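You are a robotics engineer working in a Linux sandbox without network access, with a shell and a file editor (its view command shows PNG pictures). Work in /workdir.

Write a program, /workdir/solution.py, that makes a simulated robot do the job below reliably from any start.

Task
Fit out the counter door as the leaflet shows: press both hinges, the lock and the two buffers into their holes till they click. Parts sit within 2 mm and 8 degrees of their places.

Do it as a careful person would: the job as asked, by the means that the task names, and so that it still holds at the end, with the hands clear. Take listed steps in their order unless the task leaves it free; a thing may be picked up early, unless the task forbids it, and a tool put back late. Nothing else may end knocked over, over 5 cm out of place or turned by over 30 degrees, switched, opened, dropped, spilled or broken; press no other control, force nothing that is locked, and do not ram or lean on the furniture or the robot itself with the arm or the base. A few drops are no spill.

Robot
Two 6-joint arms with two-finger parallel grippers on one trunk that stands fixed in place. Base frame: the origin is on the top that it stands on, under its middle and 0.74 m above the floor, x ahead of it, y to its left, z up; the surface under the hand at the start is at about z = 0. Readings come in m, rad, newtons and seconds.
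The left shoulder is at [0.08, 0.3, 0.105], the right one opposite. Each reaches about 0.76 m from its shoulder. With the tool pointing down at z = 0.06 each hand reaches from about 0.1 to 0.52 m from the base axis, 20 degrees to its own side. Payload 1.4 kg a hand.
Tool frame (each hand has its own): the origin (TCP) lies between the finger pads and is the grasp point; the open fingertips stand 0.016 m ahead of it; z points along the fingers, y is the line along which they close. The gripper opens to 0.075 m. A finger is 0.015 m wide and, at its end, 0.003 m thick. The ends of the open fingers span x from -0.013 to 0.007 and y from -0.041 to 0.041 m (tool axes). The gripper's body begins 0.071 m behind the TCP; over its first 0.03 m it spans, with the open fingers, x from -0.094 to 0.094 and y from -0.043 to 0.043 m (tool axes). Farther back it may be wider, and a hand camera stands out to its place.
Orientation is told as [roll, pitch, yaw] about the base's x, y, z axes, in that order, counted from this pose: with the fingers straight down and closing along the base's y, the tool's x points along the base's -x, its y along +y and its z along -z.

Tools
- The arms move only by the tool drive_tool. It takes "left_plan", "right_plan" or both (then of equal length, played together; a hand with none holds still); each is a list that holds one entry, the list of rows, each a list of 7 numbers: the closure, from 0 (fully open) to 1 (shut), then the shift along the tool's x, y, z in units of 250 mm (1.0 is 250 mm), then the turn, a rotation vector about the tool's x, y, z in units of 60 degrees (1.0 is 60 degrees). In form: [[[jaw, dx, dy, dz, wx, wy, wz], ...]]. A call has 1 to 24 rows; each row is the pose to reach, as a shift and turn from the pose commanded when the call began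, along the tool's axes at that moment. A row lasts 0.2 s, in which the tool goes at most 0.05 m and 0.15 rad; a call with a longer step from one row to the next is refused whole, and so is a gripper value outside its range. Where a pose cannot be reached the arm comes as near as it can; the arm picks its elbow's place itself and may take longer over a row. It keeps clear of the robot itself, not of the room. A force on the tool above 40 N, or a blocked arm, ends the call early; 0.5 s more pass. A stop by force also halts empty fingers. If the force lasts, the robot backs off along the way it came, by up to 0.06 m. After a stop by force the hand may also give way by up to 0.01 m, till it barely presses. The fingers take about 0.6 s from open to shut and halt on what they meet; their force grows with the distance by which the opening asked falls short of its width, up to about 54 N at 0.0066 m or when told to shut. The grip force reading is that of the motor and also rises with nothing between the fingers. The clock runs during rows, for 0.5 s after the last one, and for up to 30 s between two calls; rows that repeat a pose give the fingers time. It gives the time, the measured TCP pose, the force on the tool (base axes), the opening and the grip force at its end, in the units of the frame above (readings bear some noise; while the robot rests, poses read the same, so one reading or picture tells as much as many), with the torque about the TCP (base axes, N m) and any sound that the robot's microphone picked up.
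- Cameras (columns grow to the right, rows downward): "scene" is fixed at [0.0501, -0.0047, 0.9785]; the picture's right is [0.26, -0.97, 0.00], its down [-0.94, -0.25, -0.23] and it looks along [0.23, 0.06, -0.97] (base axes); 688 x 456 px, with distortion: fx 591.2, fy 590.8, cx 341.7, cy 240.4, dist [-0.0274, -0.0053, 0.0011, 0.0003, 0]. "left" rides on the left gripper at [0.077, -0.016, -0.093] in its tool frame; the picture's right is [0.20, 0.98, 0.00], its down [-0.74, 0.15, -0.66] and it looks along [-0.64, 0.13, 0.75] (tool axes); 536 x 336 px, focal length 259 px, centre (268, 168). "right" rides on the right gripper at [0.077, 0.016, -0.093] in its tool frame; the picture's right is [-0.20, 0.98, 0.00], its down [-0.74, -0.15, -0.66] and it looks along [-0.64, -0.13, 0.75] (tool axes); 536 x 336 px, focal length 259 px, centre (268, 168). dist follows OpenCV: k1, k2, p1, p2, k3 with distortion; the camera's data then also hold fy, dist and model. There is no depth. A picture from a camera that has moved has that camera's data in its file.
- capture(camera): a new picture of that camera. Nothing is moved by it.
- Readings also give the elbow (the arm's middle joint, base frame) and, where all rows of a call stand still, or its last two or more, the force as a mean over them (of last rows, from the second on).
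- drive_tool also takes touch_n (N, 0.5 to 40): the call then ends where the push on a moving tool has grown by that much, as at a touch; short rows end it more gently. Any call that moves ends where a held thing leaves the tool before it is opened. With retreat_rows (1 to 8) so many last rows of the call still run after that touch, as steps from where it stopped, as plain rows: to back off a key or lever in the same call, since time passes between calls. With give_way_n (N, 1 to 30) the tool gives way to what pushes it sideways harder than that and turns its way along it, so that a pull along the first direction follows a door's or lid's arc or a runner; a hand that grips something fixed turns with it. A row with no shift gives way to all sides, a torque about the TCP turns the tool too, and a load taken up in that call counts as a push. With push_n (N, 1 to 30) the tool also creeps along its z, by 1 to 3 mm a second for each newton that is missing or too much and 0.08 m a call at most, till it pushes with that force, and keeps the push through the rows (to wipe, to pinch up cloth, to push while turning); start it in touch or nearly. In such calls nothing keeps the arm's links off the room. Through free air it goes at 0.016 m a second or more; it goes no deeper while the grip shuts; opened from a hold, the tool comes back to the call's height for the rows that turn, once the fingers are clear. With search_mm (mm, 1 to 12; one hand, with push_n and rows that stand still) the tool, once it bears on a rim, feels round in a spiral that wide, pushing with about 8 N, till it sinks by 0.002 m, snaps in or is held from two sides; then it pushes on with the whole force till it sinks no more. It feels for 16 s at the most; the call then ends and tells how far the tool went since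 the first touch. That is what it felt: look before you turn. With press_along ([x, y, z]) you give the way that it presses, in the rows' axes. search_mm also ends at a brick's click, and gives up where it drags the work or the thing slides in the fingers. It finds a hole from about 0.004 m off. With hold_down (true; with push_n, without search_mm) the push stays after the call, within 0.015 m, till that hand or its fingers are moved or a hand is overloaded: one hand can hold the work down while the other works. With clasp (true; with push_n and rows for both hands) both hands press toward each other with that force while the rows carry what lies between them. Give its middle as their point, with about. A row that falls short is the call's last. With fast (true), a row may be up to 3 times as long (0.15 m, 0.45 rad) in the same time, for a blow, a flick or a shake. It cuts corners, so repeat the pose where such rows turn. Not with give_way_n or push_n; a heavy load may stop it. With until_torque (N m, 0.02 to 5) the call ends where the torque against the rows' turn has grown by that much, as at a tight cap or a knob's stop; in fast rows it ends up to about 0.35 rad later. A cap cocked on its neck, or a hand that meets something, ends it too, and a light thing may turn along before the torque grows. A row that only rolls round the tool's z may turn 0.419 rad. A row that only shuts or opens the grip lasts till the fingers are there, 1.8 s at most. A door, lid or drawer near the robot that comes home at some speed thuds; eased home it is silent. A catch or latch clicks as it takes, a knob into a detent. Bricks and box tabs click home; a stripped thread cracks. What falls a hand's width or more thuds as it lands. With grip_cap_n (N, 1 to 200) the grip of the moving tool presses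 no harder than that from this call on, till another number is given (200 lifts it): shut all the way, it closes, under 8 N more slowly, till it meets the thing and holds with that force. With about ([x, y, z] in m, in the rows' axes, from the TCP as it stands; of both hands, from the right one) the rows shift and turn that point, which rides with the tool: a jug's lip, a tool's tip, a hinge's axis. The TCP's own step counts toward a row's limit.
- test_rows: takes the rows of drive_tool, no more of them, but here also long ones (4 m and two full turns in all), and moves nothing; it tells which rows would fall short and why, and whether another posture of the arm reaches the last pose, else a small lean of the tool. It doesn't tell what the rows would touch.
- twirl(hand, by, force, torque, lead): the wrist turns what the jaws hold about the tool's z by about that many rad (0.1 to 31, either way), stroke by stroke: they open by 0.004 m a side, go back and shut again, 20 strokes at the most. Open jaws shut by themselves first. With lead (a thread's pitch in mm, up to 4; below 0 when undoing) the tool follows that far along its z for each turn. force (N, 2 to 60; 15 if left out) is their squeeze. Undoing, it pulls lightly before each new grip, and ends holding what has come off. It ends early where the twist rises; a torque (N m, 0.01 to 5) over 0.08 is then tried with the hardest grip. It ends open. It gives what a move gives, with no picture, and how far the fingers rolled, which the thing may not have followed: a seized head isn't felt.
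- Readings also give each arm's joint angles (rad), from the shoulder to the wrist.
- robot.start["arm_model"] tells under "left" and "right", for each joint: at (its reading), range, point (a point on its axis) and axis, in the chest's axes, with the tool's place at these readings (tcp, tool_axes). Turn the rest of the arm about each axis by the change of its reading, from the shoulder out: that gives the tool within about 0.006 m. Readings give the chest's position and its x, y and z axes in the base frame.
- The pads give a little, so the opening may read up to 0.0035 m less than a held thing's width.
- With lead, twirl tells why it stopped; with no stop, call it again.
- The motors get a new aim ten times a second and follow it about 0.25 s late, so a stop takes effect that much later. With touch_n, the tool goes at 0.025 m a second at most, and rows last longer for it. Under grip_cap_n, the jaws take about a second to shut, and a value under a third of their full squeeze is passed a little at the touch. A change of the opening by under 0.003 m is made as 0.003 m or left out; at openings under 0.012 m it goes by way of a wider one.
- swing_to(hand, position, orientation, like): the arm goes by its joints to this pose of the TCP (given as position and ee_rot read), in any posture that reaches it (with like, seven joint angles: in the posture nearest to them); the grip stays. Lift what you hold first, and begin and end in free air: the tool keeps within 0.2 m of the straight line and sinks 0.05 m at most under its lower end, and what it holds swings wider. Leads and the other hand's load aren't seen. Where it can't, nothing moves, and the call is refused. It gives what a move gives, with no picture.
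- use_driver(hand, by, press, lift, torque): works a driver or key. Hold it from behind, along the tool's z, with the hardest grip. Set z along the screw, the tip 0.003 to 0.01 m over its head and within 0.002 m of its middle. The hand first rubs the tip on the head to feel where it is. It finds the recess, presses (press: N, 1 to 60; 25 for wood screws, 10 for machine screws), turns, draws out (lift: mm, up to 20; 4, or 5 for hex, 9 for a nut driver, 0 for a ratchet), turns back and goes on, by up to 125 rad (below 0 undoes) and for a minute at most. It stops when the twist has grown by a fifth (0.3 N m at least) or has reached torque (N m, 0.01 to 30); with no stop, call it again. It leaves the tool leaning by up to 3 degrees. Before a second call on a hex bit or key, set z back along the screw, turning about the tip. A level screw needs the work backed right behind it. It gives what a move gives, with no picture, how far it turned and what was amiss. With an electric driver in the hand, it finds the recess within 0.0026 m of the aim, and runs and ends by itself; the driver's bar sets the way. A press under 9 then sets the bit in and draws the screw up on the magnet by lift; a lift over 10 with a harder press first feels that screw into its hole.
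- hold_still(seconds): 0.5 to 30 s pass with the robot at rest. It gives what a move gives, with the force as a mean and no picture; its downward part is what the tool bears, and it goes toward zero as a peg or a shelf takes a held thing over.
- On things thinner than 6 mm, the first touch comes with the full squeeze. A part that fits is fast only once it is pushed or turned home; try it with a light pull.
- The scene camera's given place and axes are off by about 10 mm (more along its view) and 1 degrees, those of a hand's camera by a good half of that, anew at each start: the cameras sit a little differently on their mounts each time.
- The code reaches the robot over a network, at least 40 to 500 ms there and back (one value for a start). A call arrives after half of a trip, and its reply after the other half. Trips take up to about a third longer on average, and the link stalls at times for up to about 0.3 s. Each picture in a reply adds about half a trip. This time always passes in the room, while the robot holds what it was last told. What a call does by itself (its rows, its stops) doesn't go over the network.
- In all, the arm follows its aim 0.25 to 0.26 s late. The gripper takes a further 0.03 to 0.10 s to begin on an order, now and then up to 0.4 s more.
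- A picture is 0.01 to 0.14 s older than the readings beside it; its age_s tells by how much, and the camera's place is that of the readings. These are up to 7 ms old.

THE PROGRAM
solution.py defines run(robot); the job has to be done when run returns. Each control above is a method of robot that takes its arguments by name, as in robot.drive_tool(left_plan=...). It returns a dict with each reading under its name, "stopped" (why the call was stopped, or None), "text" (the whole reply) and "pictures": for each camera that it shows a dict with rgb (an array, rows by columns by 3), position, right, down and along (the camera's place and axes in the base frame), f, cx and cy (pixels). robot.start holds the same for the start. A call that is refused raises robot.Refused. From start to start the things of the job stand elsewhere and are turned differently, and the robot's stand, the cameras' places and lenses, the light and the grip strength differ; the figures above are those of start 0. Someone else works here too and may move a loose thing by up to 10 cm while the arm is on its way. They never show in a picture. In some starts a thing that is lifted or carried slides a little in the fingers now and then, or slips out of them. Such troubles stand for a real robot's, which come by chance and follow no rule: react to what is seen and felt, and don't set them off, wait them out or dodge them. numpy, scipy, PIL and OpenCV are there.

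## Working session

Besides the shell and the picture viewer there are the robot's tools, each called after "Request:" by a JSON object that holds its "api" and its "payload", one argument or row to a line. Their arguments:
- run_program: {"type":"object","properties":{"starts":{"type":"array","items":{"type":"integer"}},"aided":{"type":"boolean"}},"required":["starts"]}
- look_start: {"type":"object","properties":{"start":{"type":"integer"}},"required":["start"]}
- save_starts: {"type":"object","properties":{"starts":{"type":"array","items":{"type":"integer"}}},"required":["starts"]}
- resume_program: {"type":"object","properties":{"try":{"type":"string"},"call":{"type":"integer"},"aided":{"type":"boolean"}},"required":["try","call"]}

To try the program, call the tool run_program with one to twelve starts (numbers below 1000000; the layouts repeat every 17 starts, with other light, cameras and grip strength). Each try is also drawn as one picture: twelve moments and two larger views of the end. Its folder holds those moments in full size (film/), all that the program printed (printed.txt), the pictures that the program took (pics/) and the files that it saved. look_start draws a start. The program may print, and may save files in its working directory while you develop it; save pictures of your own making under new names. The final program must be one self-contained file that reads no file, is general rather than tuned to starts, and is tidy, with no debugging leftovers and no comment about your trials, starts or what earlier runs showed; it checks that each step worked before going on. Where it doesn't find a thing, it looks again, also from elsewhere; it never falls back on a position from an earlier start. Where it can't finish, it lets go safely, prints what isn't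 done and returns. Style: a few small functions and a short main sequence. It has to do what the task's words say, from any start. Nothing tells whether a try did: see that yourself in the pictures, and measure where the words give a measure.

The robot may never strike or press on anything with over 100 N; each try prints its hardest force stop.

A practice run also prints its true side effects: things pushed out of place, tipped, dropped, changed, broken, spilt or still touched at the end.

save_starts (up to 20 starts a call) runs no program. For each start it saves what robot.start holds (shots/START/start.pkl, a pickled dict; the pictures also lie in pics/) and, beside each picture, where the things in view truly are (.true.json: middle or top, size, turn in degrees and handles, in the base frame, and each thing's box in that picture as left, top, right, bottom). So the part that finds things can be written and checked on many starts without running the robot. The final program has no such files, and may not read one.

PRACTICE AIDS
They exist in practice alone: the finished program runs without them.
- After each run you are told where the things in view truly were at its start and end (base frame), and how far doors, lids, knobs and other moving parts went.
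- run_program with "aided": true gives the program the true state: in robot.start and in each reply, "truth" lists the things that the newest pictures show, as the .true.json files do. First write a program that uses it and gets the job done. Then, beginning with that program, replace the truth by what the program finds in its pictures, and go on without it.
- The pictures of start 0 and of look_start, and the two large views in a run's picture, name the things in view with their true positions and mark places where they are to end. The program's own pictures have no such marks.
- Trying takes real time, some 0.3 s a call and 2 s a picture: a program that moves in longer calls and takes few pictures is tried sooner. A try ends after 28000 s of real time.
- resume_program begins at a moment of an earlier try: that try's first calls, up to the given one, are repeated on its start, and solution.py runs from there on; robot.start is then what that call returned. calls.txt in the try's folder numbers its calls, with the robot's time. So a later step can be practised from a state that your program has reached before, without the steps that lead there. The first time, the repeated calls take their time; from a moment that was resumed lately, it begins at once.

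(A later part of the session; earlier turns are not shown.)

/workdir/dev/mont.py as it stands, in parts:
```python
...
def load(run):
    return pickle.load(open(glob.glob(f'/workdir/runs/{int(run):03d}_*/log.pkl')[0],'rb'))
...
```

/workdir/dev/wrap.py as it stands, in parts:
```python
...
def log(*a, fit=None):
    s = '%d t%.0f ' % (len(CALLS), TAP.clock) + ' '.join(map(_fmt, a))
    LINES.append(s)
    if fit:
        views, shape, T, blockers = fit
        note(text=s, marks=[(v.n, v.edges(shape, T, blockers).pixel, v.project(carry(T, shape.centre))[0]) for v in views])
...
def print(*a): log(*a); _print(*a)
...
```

View /workdir/v/a.png

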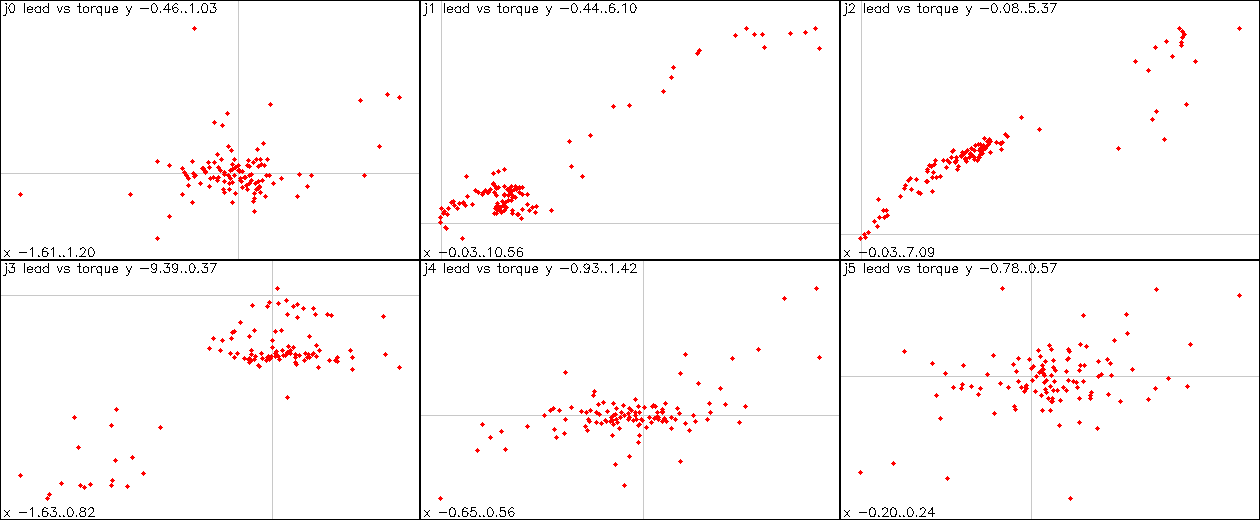

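```bash
cd /workdir/dev; cat > reach.py <<'E'
import pickle,sys,glob,numpy as np
np.set_printoptions(precision=0,suppress=True,linewidth=200)
for f in sorted(glob.glob('/workdir/runs/%03d_start*/log.pkl'%int(sys.argv[1]))):
    for n,(name,kw,r) in enumerate(pickle.load(open(f,'rb'))['calls']):
        if 'refused' in r: print(f.split('/')[3],n,'refused',name,np.degrees(kw.get('like',[0])),r['refused'][:100])
        for l in r.get('text','').split('\n'):
            if 'out of reach' in l: h='left' if 'left_plan' in kw else 'right'; print(f.split('/')[3],n,np.degrees(r[h+'_joint angles'])[[0,1,3,4,5,6]],l[:230])
E
python reach.py 18; python reach.py 19; awk '$1>190 && $1<225' ../runs/019_start19/log.txt | cut -c1-140;  awk '$1>160 && $1<210' ../runs/019_start25/log.txt | cut -c1-140
```

```text
018_start2 726 [ 97.  -1. 149.  38. 134. -81.] right hand out of reach, approached as far as the arm can: row 4 (row 4: the arm would meet the robot's body; short by 0.0 m and 0.0 rad)
018_start2 727 refused swing_to [ 97.  -1.   0. 149.  38. 134. -81.] it found no way there; nothing moved
018_start4 267 [ 98. -28. 154.  68. 143. 106.] right hand out of reach, approached as far as the arm can: row 4 (row 4: the arm would meet the robot's body; short by 0.0 m and 0.0 rad)
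018_start6 547 [ 82. -32. 158.  48. 148.  82.] right hand out of reach, approached as far as the arm can: row 4 (row 4: the arm would meet the robot's body; short by 0.0 m and 0.0 rad)
018_start6 558 [ 82. -32. 158.  48. 147.  82.] right hand out of reach, approached as far as the arm can: row 4 (row 4: the arm would meet the robot's body; short by 0.0 m and 0.0 rad)
018_start6 569 [ 81. -32. 158.  44. 148.  78.] right hand out of reach, approached as far as the arm can: row 4 (row 4: the arm would meet the robot's body; short by 0.0 m and 0.0 rad)
018_start6 796 [ 76. -36. 161.  36. 147.  69.] right hand out of reach, approached as far as the arm can: row 4 (row 4: the arm would meet the robot's body; short by 0.0 m and 0.0 rad)
018_start6 808 [ 76. -36. 161.  35. 147.  67.] right hand out of reach, approached as far as the arm can: row 4 (row 4: the arm would meet the robot's body; short by 0.0 m and 0.0 rad)
018_start6 820 [ 74. -36. 162.  32. 147.  65.] right hand out of reach, approached as far as the arm can: row 4 (row 4: the arm would meet the robot's body; short by 0.0 m and 0.0 rad)
018_start6 833 [ 75. -36. 162.  34. 147.  68.] right hand out of reach, approached as far as the arm can: row 4 (row 4: the arm would meet the robot's body; short by 0.0 m and 0.0 rad)
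018_start6 839 [ 82. -17. 149.  59. 131. -60.] right hand out of reach, approached as far as the arm can: row 4 (row 4: the arm would meet the robot's body; short by 0.017 m and 0.087 rad)
018_start7 310 [-4. 32. 99. 87. 93. -6.] left hand out of reach, approached as far as the arm can: row 7 (row 7: joint 4 at its end (1 is at the shoulder); short by 0.005 m and 0.0 rad)
019_start19 207 [ 94. -26. 153.  51. 127. -77.] left hand out of reach, approached as far as the arm can: row 10 (row 10: the arm would meet the robot's body; short by 0.006 m and 0.087 rad)
019_start19 209 [ 94. -26. 153.  51. 127. -77.] left hand out of reach, approached as far as the arm can: row 1 (row 1: the arm would meet the robot's body; short by 0.005 m and 0.0 rad)
019_start27 206 [ 98.  -4. 149.  40. 133. -88.] left hand out of reach, approached as far as the arm can: row 3 (row 3: the arm would meet the robot's body; short by 0.004 m and 0.0 rad)
019_start27 210 [ 98.  -4. 149.  40. 133. -88.] left hand out of reach, approached as far as the arm can: row 9 (row 9: the arm would meet the robot's body; short by 0.003 m and 0.017 rad)
019_start27 216 [ 98.  -4. 149.  39. 133. -88.] left hand out of reach, approached as far as the arm can: row 13 (row 13: the arm would meet the robot's body; short by 0.007 m and 0.035 rad)
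194 t514   inspect buffer [0.193 0.243 0.009] tilt 88 0.79 [ 0.7  0.7  0.7 59.6 53.2 51.8]
194 t514 plan buffer
194 t514 pick buffer left cost 7.9 tilts -49 39 0.030
198 t524   see part 0.80 [ 0.8 -0.2 -1.9]
199 t528     ! stopped in row 10 (left hand): the force on the tool changed by as much as was asked; the commanded pose now lies on the row'
201 t534   there [ 0.065  0.214 -0.126  0.299 -0.014 -0.844] [0.3, -1.1, -0.2]
205 t539   in hand 0 [0.644 0.12  0.644] [-0.   0.   0.  -1.1  0.3 -0.9] 0.0139
209 t555 Trying again: a pose was out of reach
223 t584   inspect buffer [0.198 0.158 0.027] tilt 0 0.78 [ 0.8  0.8  0.7 63.4 65.2 59.3]
223 t584 plan buffer
223 t584 pick buffer left cost 3.5 tilts -0 0 0.030
161 t410   inspect buffer [0.244 0.341 0.008] tilt 89 0.84 [ 0.8  0.8  0.8 52.  63.1 56.6]
161 t410 plan buffer
161 t410 pick buffer left cost 8.3 tilts -50 39 0.030
165 t421   see part 0.83 [-0.1  1.3 -0.2]
167 t429   there [-0.039  0.122  0.002  0.612  0.167 -0.05 ] [-0.1, 1.1, -0.3]
171 t435   in hand 0 [0.739 0.198 0.733] [-0.002  0.001  0.    -0.185  0.124 -0.16 ] 0.0134
173 t438     ! stopped in row 6 (left hand): the held thing left the tool; the commanded pose is now the measured one 
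174 t439 Trying again: stopped in row 6 (left hand): the held thing left the tool; the commanded pose is now the measured one
187 t466   inspect buffer [0.269 0.327 0.008] tilt 91 0.29 [ 0.2  0.3  0.3 52.6 52.  56.1]
200 t498   peak buffer [0.268 0.336 0.01 ] 0.67
200 t498   peak buffer [0.324 0.012 0.028] 0.37
209 t515   inspect buffer [0.268 0.334 0.009] tilt 90 0.84 [ 0.8  0.8  0.8 52.4 64.1 51.9]
209 t515 plan buffer
209 t515 pick buffer left cost 18.1 tilts 0 -90 0.030
```

```bash
cd /workdir; ls; wc -l src/* dev/*.py; cat dev/build.sh
```

```text
__pycache__
dev
pics
runs
shots
solution.py
src
start0
v
   120 src/10_geometry.py
   132 src/20_shapes.py
   160 src/30_vision.py
   231 src/40_arm.py
   206 src/50_bench.py
    52 src/60_survey.py
    90 src/62_find.py
    73 src/65_survey.py
   163 src/70_plan.py
   112 src/75_parts.py
   194 src/80_handle.py
    97 src/90_main.py
    61 dev/base.py
    45 dev/cal.py
    22 dev/cal0.py
    25 dev/cal2.py
     8 dev/calls.py
    19 dev/col.py
     8 dev/crop.py
    43 dev/door_geo.py
    23 dev/e1.py
    19 dev/e10.py
    26 dev/e11.py
    56 dev/e2.py
    42 dev/e3.py
    51 dev/e4.py
    33 dev/e5.py
    34 dev/e6.py
    21 dev/e7.py
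    34 dev/e8.py
    18 dev/e9.py
    14 dev/fits.py
    53 dev/kin.py
    83 dev/lib.py
    16 dev/mont.py
     5 dev/pics.py
     7 dev/reach.py
    41 dev/replay.py
  1698 dev/sol018.py
    15 dev/t1.py
    47 dev/t10.py
    10 dev/t11.py
    14 dev/t12.py
     7 dev/t13.py
    27 dev/t14.py
     5 dev/t15.py
    13 dev/t16.py
    11 dev/t17.py
    14 dev/t18.py
    11 dev/t19.py
    12 dev/t2.py
    11 dev/t20.py
     9 dev/t21.py
    16 dev/t22.py
     6 dev/t23.py
    15 dev/t24.py
    25 dev/t25.py
    13 dev/t26.py
    11 dev/t27.py
    22 dev/t28.py
    29 dev/t29.py
    24 dev/t3.py
    18 dev/t30.py
    10 dev/t31.py
    32 dev/t32.py
    12 dev/t33.py
    39 dev/t34.py
    14 dev/t35.py
    19 dev/t36.py
    11 dev/t37.py
    22 dev/t38.py
    39 dev/t4.py
    19 dev/t5.py
    11 dev/t6.py
    11 dev/t7.py
    36 dev/t8.py
    20 dev/t9.py
     9 dev/truthworld.py
    56 dev/wrap.py
  4880 total
#!/bin/bash
# usage: build.sh [dev files...]  (none: final)
cd /workdir
for f in src/[0-9]*.py; do cat $f; echo; echo; done | sed -e :a -e '/^\n*$/{$d;N;ba' -e '}' > solution.py
if [ $# = 0 ]; then sed -i '/#dev$/d' solution.py; fi
for f in "$@"; do echo; echo; cat dev/$f; done >> solution.py
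python -m py_compile solution.py && wc -l solution.py
```

```bash
cd /workdir; cat src/10_geometry.py src/20_shapes.py
```

```text
"""Fit out the counter door: press in both hinges, then the lock, then the two buffers.

The arms calibrate themselves on the door and the parts boards, find each part by fitting its
shape to the pictures, and plan a grip that suits both the part's rest and its hole.
"""
from collections import namedtuple
from contextlib import suppress
from functools import lru_cache
from itertools import permutations, product

import cv2
import numpy as np
from numpy.linalg import inv, norm
from scipy.optimize import least_squares
from scipy.sparse.csgraph import dijkstra
from scipy.spatial import ConvexHull
from scipy.spatial.transform import Rotation

MM, DEG = 0.001, np.pi / 180
X, Y, Z = np.eye(3)


# ---------------------------------------------------------------- poses and solids

def pose(turn=None, at=(0.0, 0.0, 0.0)):
    """A 4x4 pose, or a stack of them, from rotation matrices and places."""
    turn, at = np.eye(3) if turn is None else turn, np.asarray(at, float)
    out = np.zeros(np.broadcast_shapes(turn.shape[:-2], at.shape[:-1]) + (4, 4))
    out[..., :3, :3], out[..., :3, 3], out[..., 3, 3] = turn, at, 1
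    return out


def about(axis, angle):
    """Rotation matrices about a unit axis."""
    k, a = np.cross(np.eye(3), axis), np.asarray(angle, float)[..., None, None]
    return np.eye(3) + np.sin(a) * k + (1 - np.cos(a)) * (k @ k)


def twist(x):
    """The pose given by a rotation vector followed by a shift."""
    return pose(Rotation.from_rotvec(x[..., :3]).as_matrix(), x[..., 3:])


def untwist(T):
    return np.concatenate([Rotation.from_matrix(T[..., :3, :3]).as_rotvec(), T[..., :3, 3]], -1)


def raised(T, height):
    return pose(at=np.multiply.outer(height, Z)) @ T


def righted(T):
    return pose(about(Z, np.arctan2(T[1, 0], T[0, 0])), T[:3, 3])


def carry(T, points):
    """Points, given in the frame T (or a stack of frames), in the frame outside it."""
    return points @ np.swapaxes(T[..., :3, :3], -1, -2) + T[..., None, :3, 3]


def unit(v):
    return v / np.maximum(norm(v, axis=-1, keepdims=True), 1e-12)


def lattice(*axes):
    return np.stack(np.meshgrid(*axes, indexing="ij"), -1).reshape(-1, len(axes)).astype(float)


def span(reach, step):
    return np.arange(-round(reach / step), round(reach / step) + 1) * step


def hull(points):
    """A convex solid as rows (normal, offset), which are negative inside it."""
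    return np.unique(ConvexHull(points).equations.round(7), axis=0)


def box(low, high):
    return np.c_[np.r_[np.eye(3), -np.eye(3)], np.r_[-np.array(high, float), low]]


def placed(T, solids, grow=0.0):
    back = inv(T)
    return [solid @ back - [0, 0, 0, grow] for solid in solids]


def beam(start, end, radius):
    along = unit(end - start)
    side = unit(np.cross(along, Z + 0.01 * X))
    frame = pose(np.c_[side, np.cross(along, side), along], start)
    return placed(frame, [box([0, 0, 0], [0, 0, norm(end - start)])], radius)[0]


def stacked(solids):
    return np.concatenate(solids).astype("f4"), np.cumsum([0] + [len(s) for s in solids[:-1]])


def distance(solids, points):
    """How far, at least, each point lies outside all the solids."""
    planes, firsts = stacked(solids)
    flat, out = points.reshape(-1, 3).astype("f4"), []
    for chunk in np.array_split(flat, len(flat) // 8000 + 1):
        heights = planes[:, :3] @ chunk.T + planes[:, 3:]
        out.append(np.min([h.max(0) for h in np.split(heights, firsts[1:])], 0))
    return np.concatenate(out).reshape(points.shape[:-1])


def crosses(solids, starts, ends):
    """Which of the segments pass through a solid."""
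    if not solids or not len(starts):
        return np.zeros(len(starts), bool)
    planes, firsts = stacked(solids)
    a = starts.astype("f4") @ planes[:, :3].T + planes[:, 3]
    slope = (ends - starts).astype("f4") @ planes[:, :3].T + np.float32(1e-12)
    t = -a / slope
    enter = np.maximum.reduceat(np.where(slope < 0, t, 0), firsts, axis=1)
    leave = np.minimum.reduceat(np.where(slope < 0, 1, t), firsts, axis=1)
    return (np.maximum(enter, 0) < np.minimum(leave, 1)).any(1)


# ---------------------------------------------------------------- shapes (drawn in mm)

def circle(r, x=0.0, y=0.0, n=24):
    angles = (np.arange(n) + 0.5) * 2 * np.pi / n
    return np.c_[x + r * np.cos(angles), y + r * np.sin(angles)]


def oblong(x0, x1, y0, y1, r=0.0):
    """A rectangle's outline, its corners rounded by r."""
    corners = np.array([[x1 - r, y1 - r], [x0 + r, y1 - r], [x0 + r, y0 + r], [x1 - r, y0 + r]])
    return np.repeat(corners, 6, 0) + circle(r) if r else corners


def level(outline, z):
    return np.c_[outline, np.full(len(outline), z)] * MM


def prism(outline, z0, z1, top=None):
    return level(outline, z0), level(outline if top is None else top, z1)


def stations(loop, pitch):
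    """Evenly spaced points round a loop, with the direction and the number of the side of each."""
    sides = np.roll(loop, -1, 0) - loop
    ends = np.cumsum(norm(sides, axis=1))
    count = max(8, round(ends[-1] / pitch))
    run = (np.arange(count) + 0.5) * ends[-1] / count
    side = np.searchsorted(ends, run)
    way = unit(sides[side])
    return loop[side] + sides[side] - (ends[side] - run)[:, None] * way, way, side


def skin_points(pieces, extra=16):
    """The pieces' main corners, and more points in the widest gaps between them."""
    chosen = np.unique(np.vstack([loop[::len(loop) // 4] for piece in pieces for loop in piece]), axis=0)
    dense = np.vstack([stations(loop, 3 * MM)[0] for low, high in pieces for loop in np.linspace(low, high, 7)])
    for _ in range(extra):
        chosen = np.vstack([chosen, dense[norm(dense[:, None] - chosen, axis=2).min(1).argmax()]])
    return chosen


class Shape:
    """Convex pieces and flat marks on them, with samples of the edges that a camera sees.

    A tone says whether the thing or the mark is lighter (1) or darker (-1) than what is round it.
    """

    def __init__(self, pieces, marks=(), tone=0, pitch=2.5, edges=True):
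        self.solids = [hull(np.vstack(piece)) for piece in pieces]
        self.cores = placed(np.eye(4), self.solids, -0.25 * MM)
        self.boxes = [box(np.vstack(piece).min(0), np.vstack(piece).max(0)) for piece in pieces]
        self.corners = np.vstack([np.vstack(piece) for piece in pieces])
        self.centre = (self.corners.min(0) + self.corners.max(0)) / 2
        self.skin = skin_points(pieces)
        self.tone, self.rows = tone, []
        for low, high in pieces if edges else ():
            self.add_piece(low, high, pitch * MM)
        for loop, mark_tone in marks:
            at, way, _ = stations(loop, min(pitch * MM, np.ptp(loop, axis=0).max() / 4))
            up = unit(np.cross(loop, np.roll(loop, -1, 0)).sum(0))
            self.add(at + 0.05 * MM * up, way, up, up, np.cross(way, up), mark_tone, False)
        rows = np.vstack(self.rows or [np.zeros((1, 17))])
        rows = rows[distance(self.solids, rows[:, :3] + 0.2 * MM * rows[:, 9:12]) > 0.1 * MM]
        self.at, self.way, self.face_a, self.face_b, self.out = np.split(rows[:, :15], 5, 1)
        self.tones, self.outline_only = rows[:, 15], rows[:, 16] > 0

    def add(self, at, way, face_a, face_b, out, tone, outline_only):
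        columns = [np.broadcast_to(v, at.shape) for v in (at, way, face_a, face_b, out)]
        self.rows.append(np.hstack(columns + [np.tile([tone, outline_only], (len(at), 1))]))

    def add_piece(self, low, high, pitch):
        faces = unit(np.cross(np.roll(low, -1, 0) - low, high - low))
        for loop, lid in ((low, -Z), (high, Z)):
            at, way, side = stations(loop, pitch)
            self.add(at, way, lid, faces[side], lid + faces[side], self.tone, self.tone != 0)
        for a, b, face, before in zip(low, high, faces, np.roll(faces, 1, 0)):
            count = int(norm(b - a) / pitch + 0.3)
            at = a + (b - a) * (np.arange(count)[:, None] + 0.5) / max(count, 1)
            self.add(at, unit(b - a), face, before, face + before, self.tone, self.tone != 0 or len(low) > 8)

    def visible(self, eye):
        """The numbers of the edge samples that show from a point in the shape's own frame."""
        sight = eye - self.at
        a, b = (sight * self.face_a).sum(1) > 0, (sight * self.face_b).sum(1) > 0
        shown = np.flatnonzero(np.where(self.outline_only, a ^ b, a | b))
        at = self.at[shown]
        if self.tone:
            beyond = at + 0.5 * MM * unit(self.out[shown])
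            return shown[~crosses(self.solids, 2 * beyond - eye, eye)]
        return shown[~crosses(self.cores, at, eye)]


def slab(outline, thickness, holes=()):
    marks = [(level(outline, 0), 1)] + [(level(circle(r, x, y), 0), -1) for x, y, r in holes]
    (x0, y0), (x1, y1) = outline.min(0), outline.max(0)
    return Shape([prism(oblong(x0, x1, y0, y1), -thickness, 0)], marks, pitch=5, edges=False)


def finger_pieces(side, profile):
    """A finger from rows (z, rear x, front x, inner y, outer y), as it stands when shut."""
    loops = [level(oblong(x0, x1, *np.sort([side * y0, side * y1])), z)
             for z, x0, x1, y0, y1 in profile]
    return list(zip(loops, loops[1:]))


SLAB_TOP = 18 * MM
CUPS, LOCK_HOLE, BUFFER_HOLES = [(-95, 78), (95, 78)], (0, -74), [(-138, -82), (138, -82)]
DOOR = slab(oblong(-160, 160, -100, 100), 18,
            [(x, y, 17.6) for x, y in CUPS] + [(x + s, y - 9.5, 4.1) for x, y in CUPS for s in (-22.5, 22.5)]
            + [(*LOCK_HOLE, 9.6), (-13.5, -60.5, 2.7), (13.5, -60.5, 2.7)] + [(x, y, 3.1) for x, y in BUFFER_HOLES])
BOARD = slab(oblong(-62.5, 62.5, -90, 90, 6), 18)
LEAFLET = slab(oblong(-210, 210, 0, 306), 3)
LEAFLET_LEAN = pose(about(X, 60 * DEG))

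# A part's origin is the point that comes to lie in the middle of its hole's mouth; z is up.
HINGE = Shape(
    [prism(oblong(-31.3, 31.3, -18.6, -0.4, 9), 0, 1.8), prism(circle(18.6), 0, 1.8), prism(circle(17.4), -12, 0),
     prism(circle(3.9, -22.5, -9.5, 12), -10, 0), prism(circle(3.9, 22.5, -9.5, 12), -10, 0),
     prism(oblong(-9, 9, 1.6, 16.2, 2), 1.8, 66.9)],
    [(level(oblong(-10.4, 10.4, -13, 13), 1.8), -1)]
    + [(level(circle(3.7, x, -9.5), 1.8), -1) for x in (-22.5, 22.5)]
    + [(level(circle(3.1, 0, z), -1.6) @ about(X, -90 * DEG), -1) for z in (32, 50)])
LOCK = Shape(
    [prism(oblong(-19.7, 19.7, -19.7, 19.7), 0, 13), prism(oblong(-8.5, 8.5, -24.3, -19.7), 3.9, 9.5),
     prism(circle(9.3), -16, 0), prism(circle(2.4, -13.5, 13.5, 12), -13, 0), prism(circle(2.4, 13.5, 13.5, 12), -13, 0)],
    [(level(circle(2.8, x, 13.6), 13), -1) for x in (-13.6, 13.6)], pitch=2)
BUFFER = Shape([prism(circle(7.9), 0, 9.1), prism(circle(7.9), 9.1, 11.3, circle(6.1)), prism(circle(2.8, n=12), -8.7, 0)],
               tone=-1, pitch=1.3)

FINGER = [(-71, -94, 7, 4, 27), (-55, -94, 6.6, 3.1, 24), (-29.5, -62, 6.6, 1.8, 13.8),
          (-14.6, -43.5, 6.5, 0.9, 7.6), (-2.1, -28, 6.3, 0.2, 5.5), (13, -9.1, 6.3, 0, 3)]
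FINGERS = {side: Shape(finger_pieces(side, FINGER), edges=False) for side in (-1, 1)}
```

```bash
cd /workdir; cat src/40_arm.py src/50_bench.py
```

```text
# ---------------------------------------------------------------- one arm

UPPER, FORE, WRIST, BEND = 0.264, 0.2522, 0.074, 0.2402
WRIST_IN_TOOL = np.array([-0.044, 0.0, -0.166])
LOW = np.array([-2.4, -1.53, 0.035, -1.535, -1.535, -2.059])
HIGH = np.array([2.4, 2.05, 3.05, 1.535, 1.535, 2.059])
DOWN = np.diag([-1.0, 1.0, -1.0])
OPEN = 75 * MM
DROOP = np.array([0, 0.2, 0.1, 0.12, 0, 0]) * DEG
PALM = box([-0.094, -0.05, -0.101], [0.02, 0.05, -0.068])
LINK_MIX = np.array([[0, 1 - k, k, 0] for k in (0, 0.25, 0.5, 0.75, 1)] + [[0, 0, 0.5, 0.5], [0, 0, 0, 1]])
HAND_BALLS = MM * np.array(
    [[-44, 0, z, 36] for z in (-105, -135)] + [[x, y, -85, 18] for x in (-80, -44, -8) for y in (-35, 0, 35)]
    + [[x, 0, -108, 14] for x in (10, 35, 60)] + [[85, y, -109, 16] for y in (-24, 0, 24)])


def leans(q):
    """How far the upper arm, the forearm and the wrist lean from the upright."""
    return np.cumsum(q[..., 1:4], -1) - [0, BEND, 0]


def skeleton(q):
    """The places of the shoulder, elbow and wrist joints and the tool's pose, seen from the arm's foot."""
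    yaw, lean = about(Z, q[..., 0]), leans(q)
    links = np.stack([np.sin(lean), 0 * lean, np.cos(lean)], -1) * [[UPPER], [FORE], [WRIST]]
    joints = (np.cumsum(np.insert(links, 0, 0, -2), -2) + 0.02 * X) @ np.swapaxes(yaw, -1, -2)
    turn = yaw @ about(Y, lean[..., 2]) @ about(X, q[..., 4]) @ about(Z, q[..., 5])
    return joints, pose(turn, joints[..., 3, :] - turn @ WRIST_IN_TOOL)


def angles_for(T):
    """The joint angles for a tool pose seen from the arm's foot; nan where there are none."""
    x, y, z = np.moveaxis(T[..., :3, 3] + T[..., :3, :3] @ WRIST_IN_TOOL, -1, 0)
    yaw = np.arctan2(y, x)
    turn = about(Z, -yaw) @ T[..., :3, :3]
    lean = np.arctan2(turn[..., 0, 2], turn[..., 2, 2]) % (2 * np.pi)
    out, up = np.hypot(x, y) - 0.02 - WRIST * np.sin(lean), z - WRIST * np.cos(lean)
    with np.errstate(invalid="ignore"):
        bend = np.arccos((out ** 2 + up ** 2 - UPPER ** 2 - FORE ** 2) / (2 * UPPER * FORE))
    shoulder = np.arctan2(out, up) - np.arctan2(FORE * np.sin(bend), UPPER + FORE * np.cos(bend))
    return np.stack([yaw, shoulder, bend + BEND, lean - shoulder - bend - BEND,
                     -np.arcsin(np.clip(turn[..., 1, 2], -1, 1)), np.arctan2(turn[..., 1, 0], turn[..., 1, 1])], -1)


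def slack(q):
    """How far the joints are from their limits, and the wrist from standing over the foot."""
    outward = np.sin(leans(q)) @ [UPPER, FORE, WRIST] - 0.015
    return np.nan_to_num(np.minimum(np.minimum(q - LOW, HIGH - q).min(-1), 3 * outward), nan=-1)


def gravity(q):
    """Roughly the torque, in N m, that the arm's weight puts on each joint."""
    return (np.sin(leans(q)) * [9.0, 5.4, 1.7]) @ np.c_[np.zeros(3), np.tri(3), np.zeros((3, 2))]


def friction(q):
    """How far each joint's aim has to lead before the joint moves."""
    return ([0.5, 0.2, 0.25, 0.8, 1.05, 0.85] + np.abs(gravity(q)) * [0, 0.11, 0.12, 0.3, 0, 0]) * DEG


def finger_poses(tool, opening):
    return [(FINGERS[side], tool @ pose(at=np.multiply.outer(opening, side / 2 * Y))) for side in (-1, 1)]


def camera_pose(picture):
    axes = np.c_[picture["right"], picture["down"], picture["along"]]
    return pose(Rotation.from_matrix(axes).as_matrix(), picture["position"])


class Trouble(Exception):
    """A step did not work out."""


class Arm:
    """An arm's joints as read (q) and as commanded (aim), and the errors found in its model."""

    def __init__(self, robot, hand):
        self.robot, self.hand, self.side = robot, hand, 1 if hand == "left" else -1
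        self.plain_foot = pose(at=[0.06, 0.3 * self.side, 0.105])
        self.clicks = 0
        self.read(robot.start)
        self.plain_mount = inv(self.plain(self.q)) @ camera_pose(robot.start["pictures"][hand])
        self.aim, self.opening, self.load = self.q, OPEN, None
        self.set_errors(np.zeros(25))

    def set_errors(self, errors):
        """Errors count in units of their usual spread: joint zeros, backlash, flex, foot, camera mount."""
        self.errors, self.zeros = errors, 2.5 * DEG * errors[:6]
        self.backlash = ([0.17, 0.2, 0.1, 0.1, 0.1, 0.1] + 0.07 * errors[6:12]) * DEG
        self.flex = (0.08 + 0.05 * errors[12]) * DEG
        self.foot = self.plain_foot @ twist(spread_of(1, [2, 4, 5]) * errors[13:19])
        self.mount = self.plain_mount @ twist(spread_of(0.6, [4, 4, 7]) * errors[19:])

    def offsets(self, q, lead=0.0):
        """How far the links truly are from the motors' angles."""
        weight = gravity(q)
        return self.zeros + self.flex * weight + self.backlash * np.tanh(5 * weight - 2 * lead / friction(q))

    def read(self, reply):
        turn = Rotation.from_euler("xyz", reply[self.hand + "_ee_rot"]).as_matrix() @ DOWN
        self.q = angles_for(inv(self.plain_foot) @ pose(turn, reply[self.hand + "_position"]))
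        self.width, self.reply = reply[self.hand + "_width"], reply
        self.clicks += any(sound in str(reply.get("heard")) for sound in ("snap", "click"))

    @property
    def gap(self):
        return max(self.opening, self.width) if self.load else self.opening

    @property
    def holds(self):
        return self.opening == 0 and self.width > 2 * MM

    def plain(self, q):
        return self.plain_foot @ skeleton(q)[1]

    def tool(self, q=None, aim=None):
        """The tool's true pose, now or at other readings."""
        q, aim = (self.q, self.aim) if q is None else (q, aim)
        return self.foot @ skeleton(q + self.offsets(q, aim - q))[1]

    def solve(self, T):
        links = angles_for(inv(self.foot) @ T)
        return links - self.offsets(links - self.offsets(links))

    def balls(self, q, opening, laden):
        """Centres and radii of balls that stand for the arm, its fingers and what they hold."""
        joints, tool = skeleton(q + self.offsets(q))
        tool = self.foot @ tool
        large = [carry(self.foot, LINK_MIX @ joints), carry(tool, HAND_BALLS[:, :3])]
        small = [carry(T, finger.skin) for finger, T in finger_poses(tool, opening)]
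        small += [carry(tool @ self.load.in_hand, self.load.shape.skin)] if self.load and laden else []
        radii = np.r_[np.full(len(LINK_MIX), 0.042), HAND_BALLS[:, 3], np.zeros(sum(s.shape[-2] for s in small))]
        return np.concatenate(large + small, -2), radii

    def own_room(self, q):
        """The gap between the hand and the arm's own upper link."""
        joints, tool = skeleton(q)
        elbow, hand = joints[..., 1:2, :] - joints[..., :1, :], carry(tool, HAND_BALLS[:, :3]) - joints[..., :1, :]
        nearest = np.clip((hand * elbow).sum(-1, keepdims=True) / UPPER ** 2, 0, 1) * elbow
        return (norm(hand - nearest, axis=-1) - HAND_BALLS[:, 3]).min(-1) - 0.032

    def link_solids(self):
        joints, tool = carry(self.foot, skeleton(self.q + self.zeros)[0]), self.tool()
        chain = np.vstack([joints[0] - 0.08 * Z, joints, carry(tool, HAND_BALLS[0, :3])])
        return [beam(a, b, 0.04) for a, b in zip(chain, chain[1:])] + placed(tool, [PALM])

    def finger_solids(self, grow):
        return [s for finger, T in finger_poses(self.tool(), self.width) for s in placed(T, finger.solids, grow)]

    def solids(self):
        stalk = beam(*carry(self.tool(), np.array([[0, 0, -0.105], [0.085, 0, -0.102]])), 0.025)
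        return self.link_solids() + self.finger_solids(5 * MM) + [stalk]

    def call(self, tool, **arguments):
        """Use one of the robot's tools; gives the reason if it fell short."""
        try:
            self.read(getattr(self.robot, tool)(**arguments))
        except self.robot.Refused:
            return "a move was refused"
        return self.reply["stopped"] or ("out of reach" in self.reply["text"] and "a pose was out of reach")

    def sync(self):
        """Make the commanded pose, which a stop of either arm resets, known again by commanding the present one."""
        self.aim = np.clip(self.q, LOW + 0.01, HIGH - 0.01)
        T = self.plain(self.aim)
        angles = Rotation.from_matrix(T[:3, :3] @ DOWN).as_euler("xyz")
        self.call("swing_to", hand=self.hand, position=T[:3, 3].tolist(), orientation=angles.tolist(),
                  like=list(self.reply[self.hand + "_joint angles"]))

    def play(self, aims, **options):
        """Drive through joint aims, a row for each; gives the reason if it fell short."""
        for first in range(0, len(aims), 24):
            chunk = np.clip(aims[first:first + 24], LOW, HIGH)
            moves = untwist(inv(self.plain(self.aim)) @ self.plain(chunk))
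            rows = [[1 - self.opening / OPEN, *(m[3:] / 0.25).tolist(), *(m[:3] / (60 * DEG)).tolist()] for m in moves]
            stopped = self.call("drive_tool", **{self.hand + "_plan": [rows]}, **options)
            self.aim = chunk[-1]
            if stopped or "push_n" in options:
                self.sync()
                return stopped
        return None

    def paced(self, corners, stride):
        """Joint aims from the present one through some corners, in steps that a row allows."""
        aims = [self.aim]
        for corner in corners:
            fine = self.plain(np.linspace(aims[-1], corner, 13))
            steps = untwist(inv(fine[:-1]) @ fine[1:])
            rows = 12 * max(norm(steps[:, :3], axis=1).max() / 0.14, norm(steps[:, 3:], axis=1).max() / stride)
            aims += list(np.linspace(aims[-1], corner, int(rows) + 2)[1:])
        return aims[1:]

    def follow(self, corners, stride=0.045, rest=3, **options):
        """Go through joint poses, each aim leading its joint by the friction that holds it back."""
        aims, stuck, lead = [], self.q, self.aim - self.q
        for q in corners:
            moves = np.abs(q - stuck) > 0.12 * DEG
            lead = np.where(moves, np.sign(q - stuck) * friction(q) - DROOP, lead)
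            stuck = np.where(moves, q, stuck)
            aims.append(stuck + lead)
        aims = self.paced(aims, stride)
        before = ([self.aim] + aims)[-2]
        aims[-1:] = [before + share * (aims[-1] - before) for share in [0.55, 0.85] + [1] * rest]
        return self.play(aims, **options)

    def slide(self, T, step=0.008, **options):
        """Move the tool straight to a pose."""
        start = self.tool()
        move = untwist(inv(start) @ T)
        count = int(max(norm(move[3:]) / step, norm(move[:3]) / 0.06)) + 1
        path = self.solve(start @ twist(np.linspace(move / count, move, count)))
        path = path[slack(path) > -0.03]
        return self.follow(path, **options) if len(path) else None

    def settle(self, T, within=MM, tries=3):
        """Bring the tool exactly to a pose, shaking the joints free of their friction ever more gently."""
        q, bias = self.solve(T), -DROOP
        if slack(q) < -0.03 or np.abs(q - self.q).max() > 0.6:
            raise Trouble("a pose was out of reach")
        shakes = np.repeat(np.linspace(1.4, 0.45, 10) * (-1) ** np.arange(10), 2)[:, None] * [1, 1, -1, 1, -1, 1]
        for _ in range(tries):
            miss = self.tool()[:3, 3] - T[:3, 3]
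            if norm(miss * [1, 1, 0.7]) < within and np.abs(self.q - q).max() < 0.5 * DEG:
                break
            if self.play(self.paced([q + bias], 0.045) + list(q + bias + shakes * friction(q)) + [q + bias] * 2):
                break
            bias = np.clip(bias + 0.4 * (q - self.q), -0.6 * DEG, 0.6 * DEG)

    def set_jaws(self, opening, **options):
        self.opening = float(np.clip(opening, 0, OPEN))
        return self.play([self.aim] * 4, **options)
# ---------------------------------------------------------------- the bench: what stands where, and how to get about

class Lost(Exception):
    """A thing is not to be found, so the whole bench has to be looked over again."""


class Thing:
    def __init__(self, name, shape, T):
        self.name, self.shape, self.pose = name, shape, T

    @property
    def centre(self):
        return carry(self.pose, self.shape.centre)[0]

    def boxes(self, grow=0.0):
        return placed(self.pose, self.shape.boxes, grow)

    def solids(self, grow=0.0):
        return placed(self.pose, self.shape.solids, grow)


TABLE = np.array([[0.0, 0, 1, 0]])
MAST = [box([-0.055, -0.055, 0], [0.055, 0.055, 0.12]), beam(0.1 * Z, np.array([-0.2, 0, 0.6]), 0.04)]
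FOOT = hull(np.vstack(prism(circle(64, n=12), -105, 25)))
EFFORT = np.array([1.0, 1.0, 0.8, 0.5, 0.4, 0.25])


class Bench:
    def __init__(self, robot):
        self.robot, self.arms = robot, [Arm(robot, "left"), Arm(robot, "right")]
        self.door, self.boards, self.leaflet, self.parts, self.views = None, [], [], [], []
        self.headroom, self.dice = 0.1, np.random.default_rng(1)

    @property
    def slabs(self):
        return ([self.door] if self.door else []) + self.boards

    @property
    def clicks(self):
        return sum(arm.clicks for arm in self.arms)

    def kin(self, kind):
        return [part for part in self.parts if part.kind is kind]

    def other(self, arm):
        return self.arms[arm is self.arms[0]]

    def nearest_arm(self, point):
        return min(self.arms, key=lambda arm: norm(point - arm.foot[:3, 3]))

    def obstacles(self, *skipped):
        """Solids for all that stands on the bench; headroom covers what has not been found yet."""
        things = [thing for thing in self.slabs + self.parts if thing not in skipped]
        return [TABLE - [0, 0, 0, self.headroom]] + MAST + self.leaflet + [s for t in things for s in t.boxes()]

    def blockers(self, *skipped):
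        things = [thing for thing in self.slabs + self.parts if thing not in skipped]
        return self.leaflet + [s for t in things for s in t.boxes(-0.5 * MM)]

    def ground(self, points):
        """The height of the table, the door or a board under some points."""
        flat = points * [1, 1, 0] + SLAB_TOP / 2 * Z
        return SLAB_TOP * (distance([box for slab in self.slabs for box in slab.boxes()], flat) < 0)

    def clearings(self, part):
        """Free spots, on the door and on the table, on which a part can be put down."""
        door = carry(self.door.pose, lattice(np.array([0, -0.07, 0.07]), [0], [0]))
        table = lattice(np.arange(0.2, 0.45, 0.03), span(0.42, 0.03), [0])
        table = table[distance(self.obstacles(part)[1:], table + 0.01 * Z) > 0.03 + np.ptp(part.shape.corners) / 2]
        nearest = [table[norm(table - [0.32, y, 0], axis=1).argmin()] for y in (-0.15, 0.15) if len(table)]
        return np.array([*door, *nearest])

    def room(self, arm, q, solids, opening=None, laden=True):
        """The gap between the arm, at each of these joint angles, and the solids."""
        centres, radii = arm.balls(q, arm.gap if opening is None else opening, laden)
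        return np.minimum((distance(solids + placed(arm.plain_foot, [FOOT]), centres) - radii).min(-1), arm.own_room(q))

    def route(self, arm, goal, margin):
        """Corners of a free way to the goal, or None; near its ends it may be as tight as they are."""
        solids = self.obstacles(arm.load) + self.other(arm).solids()
        ends = np.array([arm.q, goal])
        tight = self.room(arm, ends, solids) - 2 * MM
        if tight[1] < -6 * MM:
            return None

        def free(q):
            away = norm((q[:, None] - ends) * EFFORT, axis=2)
            return (self.room(arm, q, solids) > np.minimum((tight + 0.05 * away).min(1), margin)) & (slack(q) > -0.03)

        def passable(a, b):
            return free(np.linspace(a, b, int(norm((b - a) * EFFORT) / 0.025) + 3)).all()

        if passable(*ends):
            return [goal]
        share = np.clip(self.dice.uniform(-0.3, 1.3, (500, 1)), 0, 1)
        nodes = ends[0] + share * (ends[1] - ends[0]) + self.dice.normal([0, -0.1, -0.1, 0, 0, 0], 0.5, (500, 6)) \
            * self.dice.uniform(0.1, 1, (500, 1))
        nodes = nodes[slack(nodes) > 0.02]
        nodes = np.vstack([ends, nodes[free(nodes)][:120]])
        cost, sound = norm((nodes[:, None] - nodes) * EFFORT, axis=2) ** 1.2 + 0.1, set()
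        cost[0, 1] = cost[1, 0] = 0
        for _ in range(600):
            after, path = dijkstra(cost, indices=1, return_predecessors=True)[1], [0]
            if after[0] < 0:
                break
            while path[-1] != 1:
                path.append(after[path[-1]])
            for a, b in zip(path, path[1:]):
                if (a, b) not in sound and not passable(nodes[a], nodes[b]):
                    cost[a, b] = cost[b, a] = 0
                    break
                sound.add((a, b))
            else:
                return list(nodes[path[1:]])
        return None

    def travel(self, arm, goal):
        arm.sync()
        for margin in (0.025, 0.015, 0.008):
            corners = self.route(arm, goal, margin)
            if corners:
                break
        else:
            raise Trouble(f"no free way for the {arm.hand} arm")
        way = np.vstack([arm.q] + corners)
        way = np.vstack([np.linspace(a, b, 3)[1:] for a, b in zip(way, way[1:])])
        stopped = arm.follow(way, stride=0.035 if arm.load else 0.045, rest=5)
        if stopped:
            raise Trouble(stopped)

    def park(self, arm):
        rest = np.array([0.35 * arm.side, -0.55, 1.25, 1.2, 0, 0])
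        if np.abs(arm.q - rest).max() > 0.1:
            self.travel(arm, rest)

    def snap(self, arm):
        """A picture from a hand's camera."""
        picture = self.robot.capture(camera=arm.hand)["pictures"][arm.hand]
        view = View(picture, arm.tool() @ arm.mount, arm.finger_solids(1.5 * MM))
        view.blockers += placed(arm.tool(), [PALM]) + arm.link_solids()[:3] + self.other(arm).solids() + MAST
        view.arm, view.q, view.aim, view.width = arm, arm.q, arm.aim, arm.width
        return view

    def look_from(self, arm, q):
        with suppress(Trouble):
            self.park(self.other(arm))
            self.travel(arm, q)
        self.views.append(self.snap(arm))
        return self.views[-1]

    def overview(self):
        """A picture from the scene camera."""
        picture = self.robot.capture(camera="scene")["pictures"]["scene"]
        return View(picture, camera_pose(picture), [s for arm in self.arms for s in arm.solids()] + MAST)

    def glimpses(self, arm, q, points):
        """How well, from 0 to 1, the arm's camera would see each point from each joint pose."""
        tools = arm.tool(q, q)
        in_tool, eyes = carry(inv(tools), points), (tools @ arm.mount)[:, None, :3, 3]
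        ahead = carry(inv(arm.mount), in_tool)
        seen = (np.abs(ahead[..., :2]) < ahead[..., 2:] * [0.98, 0.6]).all(-1)
        hand = [s for finger, T in finger_poses(np.eye(4), arm.opening) for s in placed(T, finger.solids, 2 * MM)]
        seen[seen] = ~crosses(hand + [PALM], in_tool[seen], arm.mount[:3, 3]) & ~crosses(
            self.blockers() + MAST, *(np.broadcast_to(ends, in_tool.shape)[seen] for ends in (points, eyes)))
        return seen * unit(eyes - points)[..., 2] / (1 + (norm(eyes - points, axis=-1) / 0.42) ** 4)

    def scan(self, arm, points, count, near, far):
        """Take pictures that between them show the points best."""
        targets = points[self.dice.choice(len(points), 5)] * 0.6 + points.mean(0) * 0.4
        q = np.vstack([self.outlooks(arm, target, near, far, 50)[:40] for target in targets])
        if not len(q):
            return
        quality, need, chosen = self.glimpses(arm, q, points), np.ones(len(points)), []
        for _ in range(count):
            novelty = np.minimum(norm(q[:, None] - ([arm.q] + chosen), axis=2).min(1), 1)
            best = (quality @ need * novelty).argmax()
            chosen.append(q[best])
            need *= 1 - 0.7 * quality[best]
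        for goal in in_order(chosen, arm.q):
            self.look_from(arm, goal)

    def outlooks(self, arm, target, near, far, lowest, skipped=None):
        """Joint angles from which the arm's camera sees a point, from at least some degrees above it."""
        count = 1500
        heading, roll = self.dice.uniform(0, 2 * np.pi, (2, count))
        sight = about(Z, heading) @ about(Y, (180 - self.dice.uniform(0, 90 - lowest, count)) * DEG)
        eyes = target - sight[:, :, 2] * self.dice.uniform(near, far, (count, 1))
        q = arm.solve(pose(sight @ about(Z, roll) @ about(X, -0.28), eyes) @ inv(arm.mount))
        fit = (slack(q) > 0.06) & ~crosses(self.blockers(skipped) + MAST, eyes, target + 5 * MM * Z)
        q = q[fit][:300]
        return q[self.room(arm, q, self.obstacles() + self.other(arm).solids()) > 0.02] if len(q) else q


def varied(q, count, start, traits):
    """Some of the joint poses whose traits differ most."""
    chosen = [0][:len(q)]
    while len(chosen) < min(count, len(q)):
        chosen.append(norm(traits[:, None] - traits[chosen], axis=2).min(1).argmax())
    return in_order(q[chosen], start)


def in_order(goals, start):
    order, rest = [start], list(goals)
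    while rest:
        order.append(rest.pop(int(norm((np.array(rest) - order[-1]) * EFFORT, axis=1).argmin())))
    return order[1:]
```

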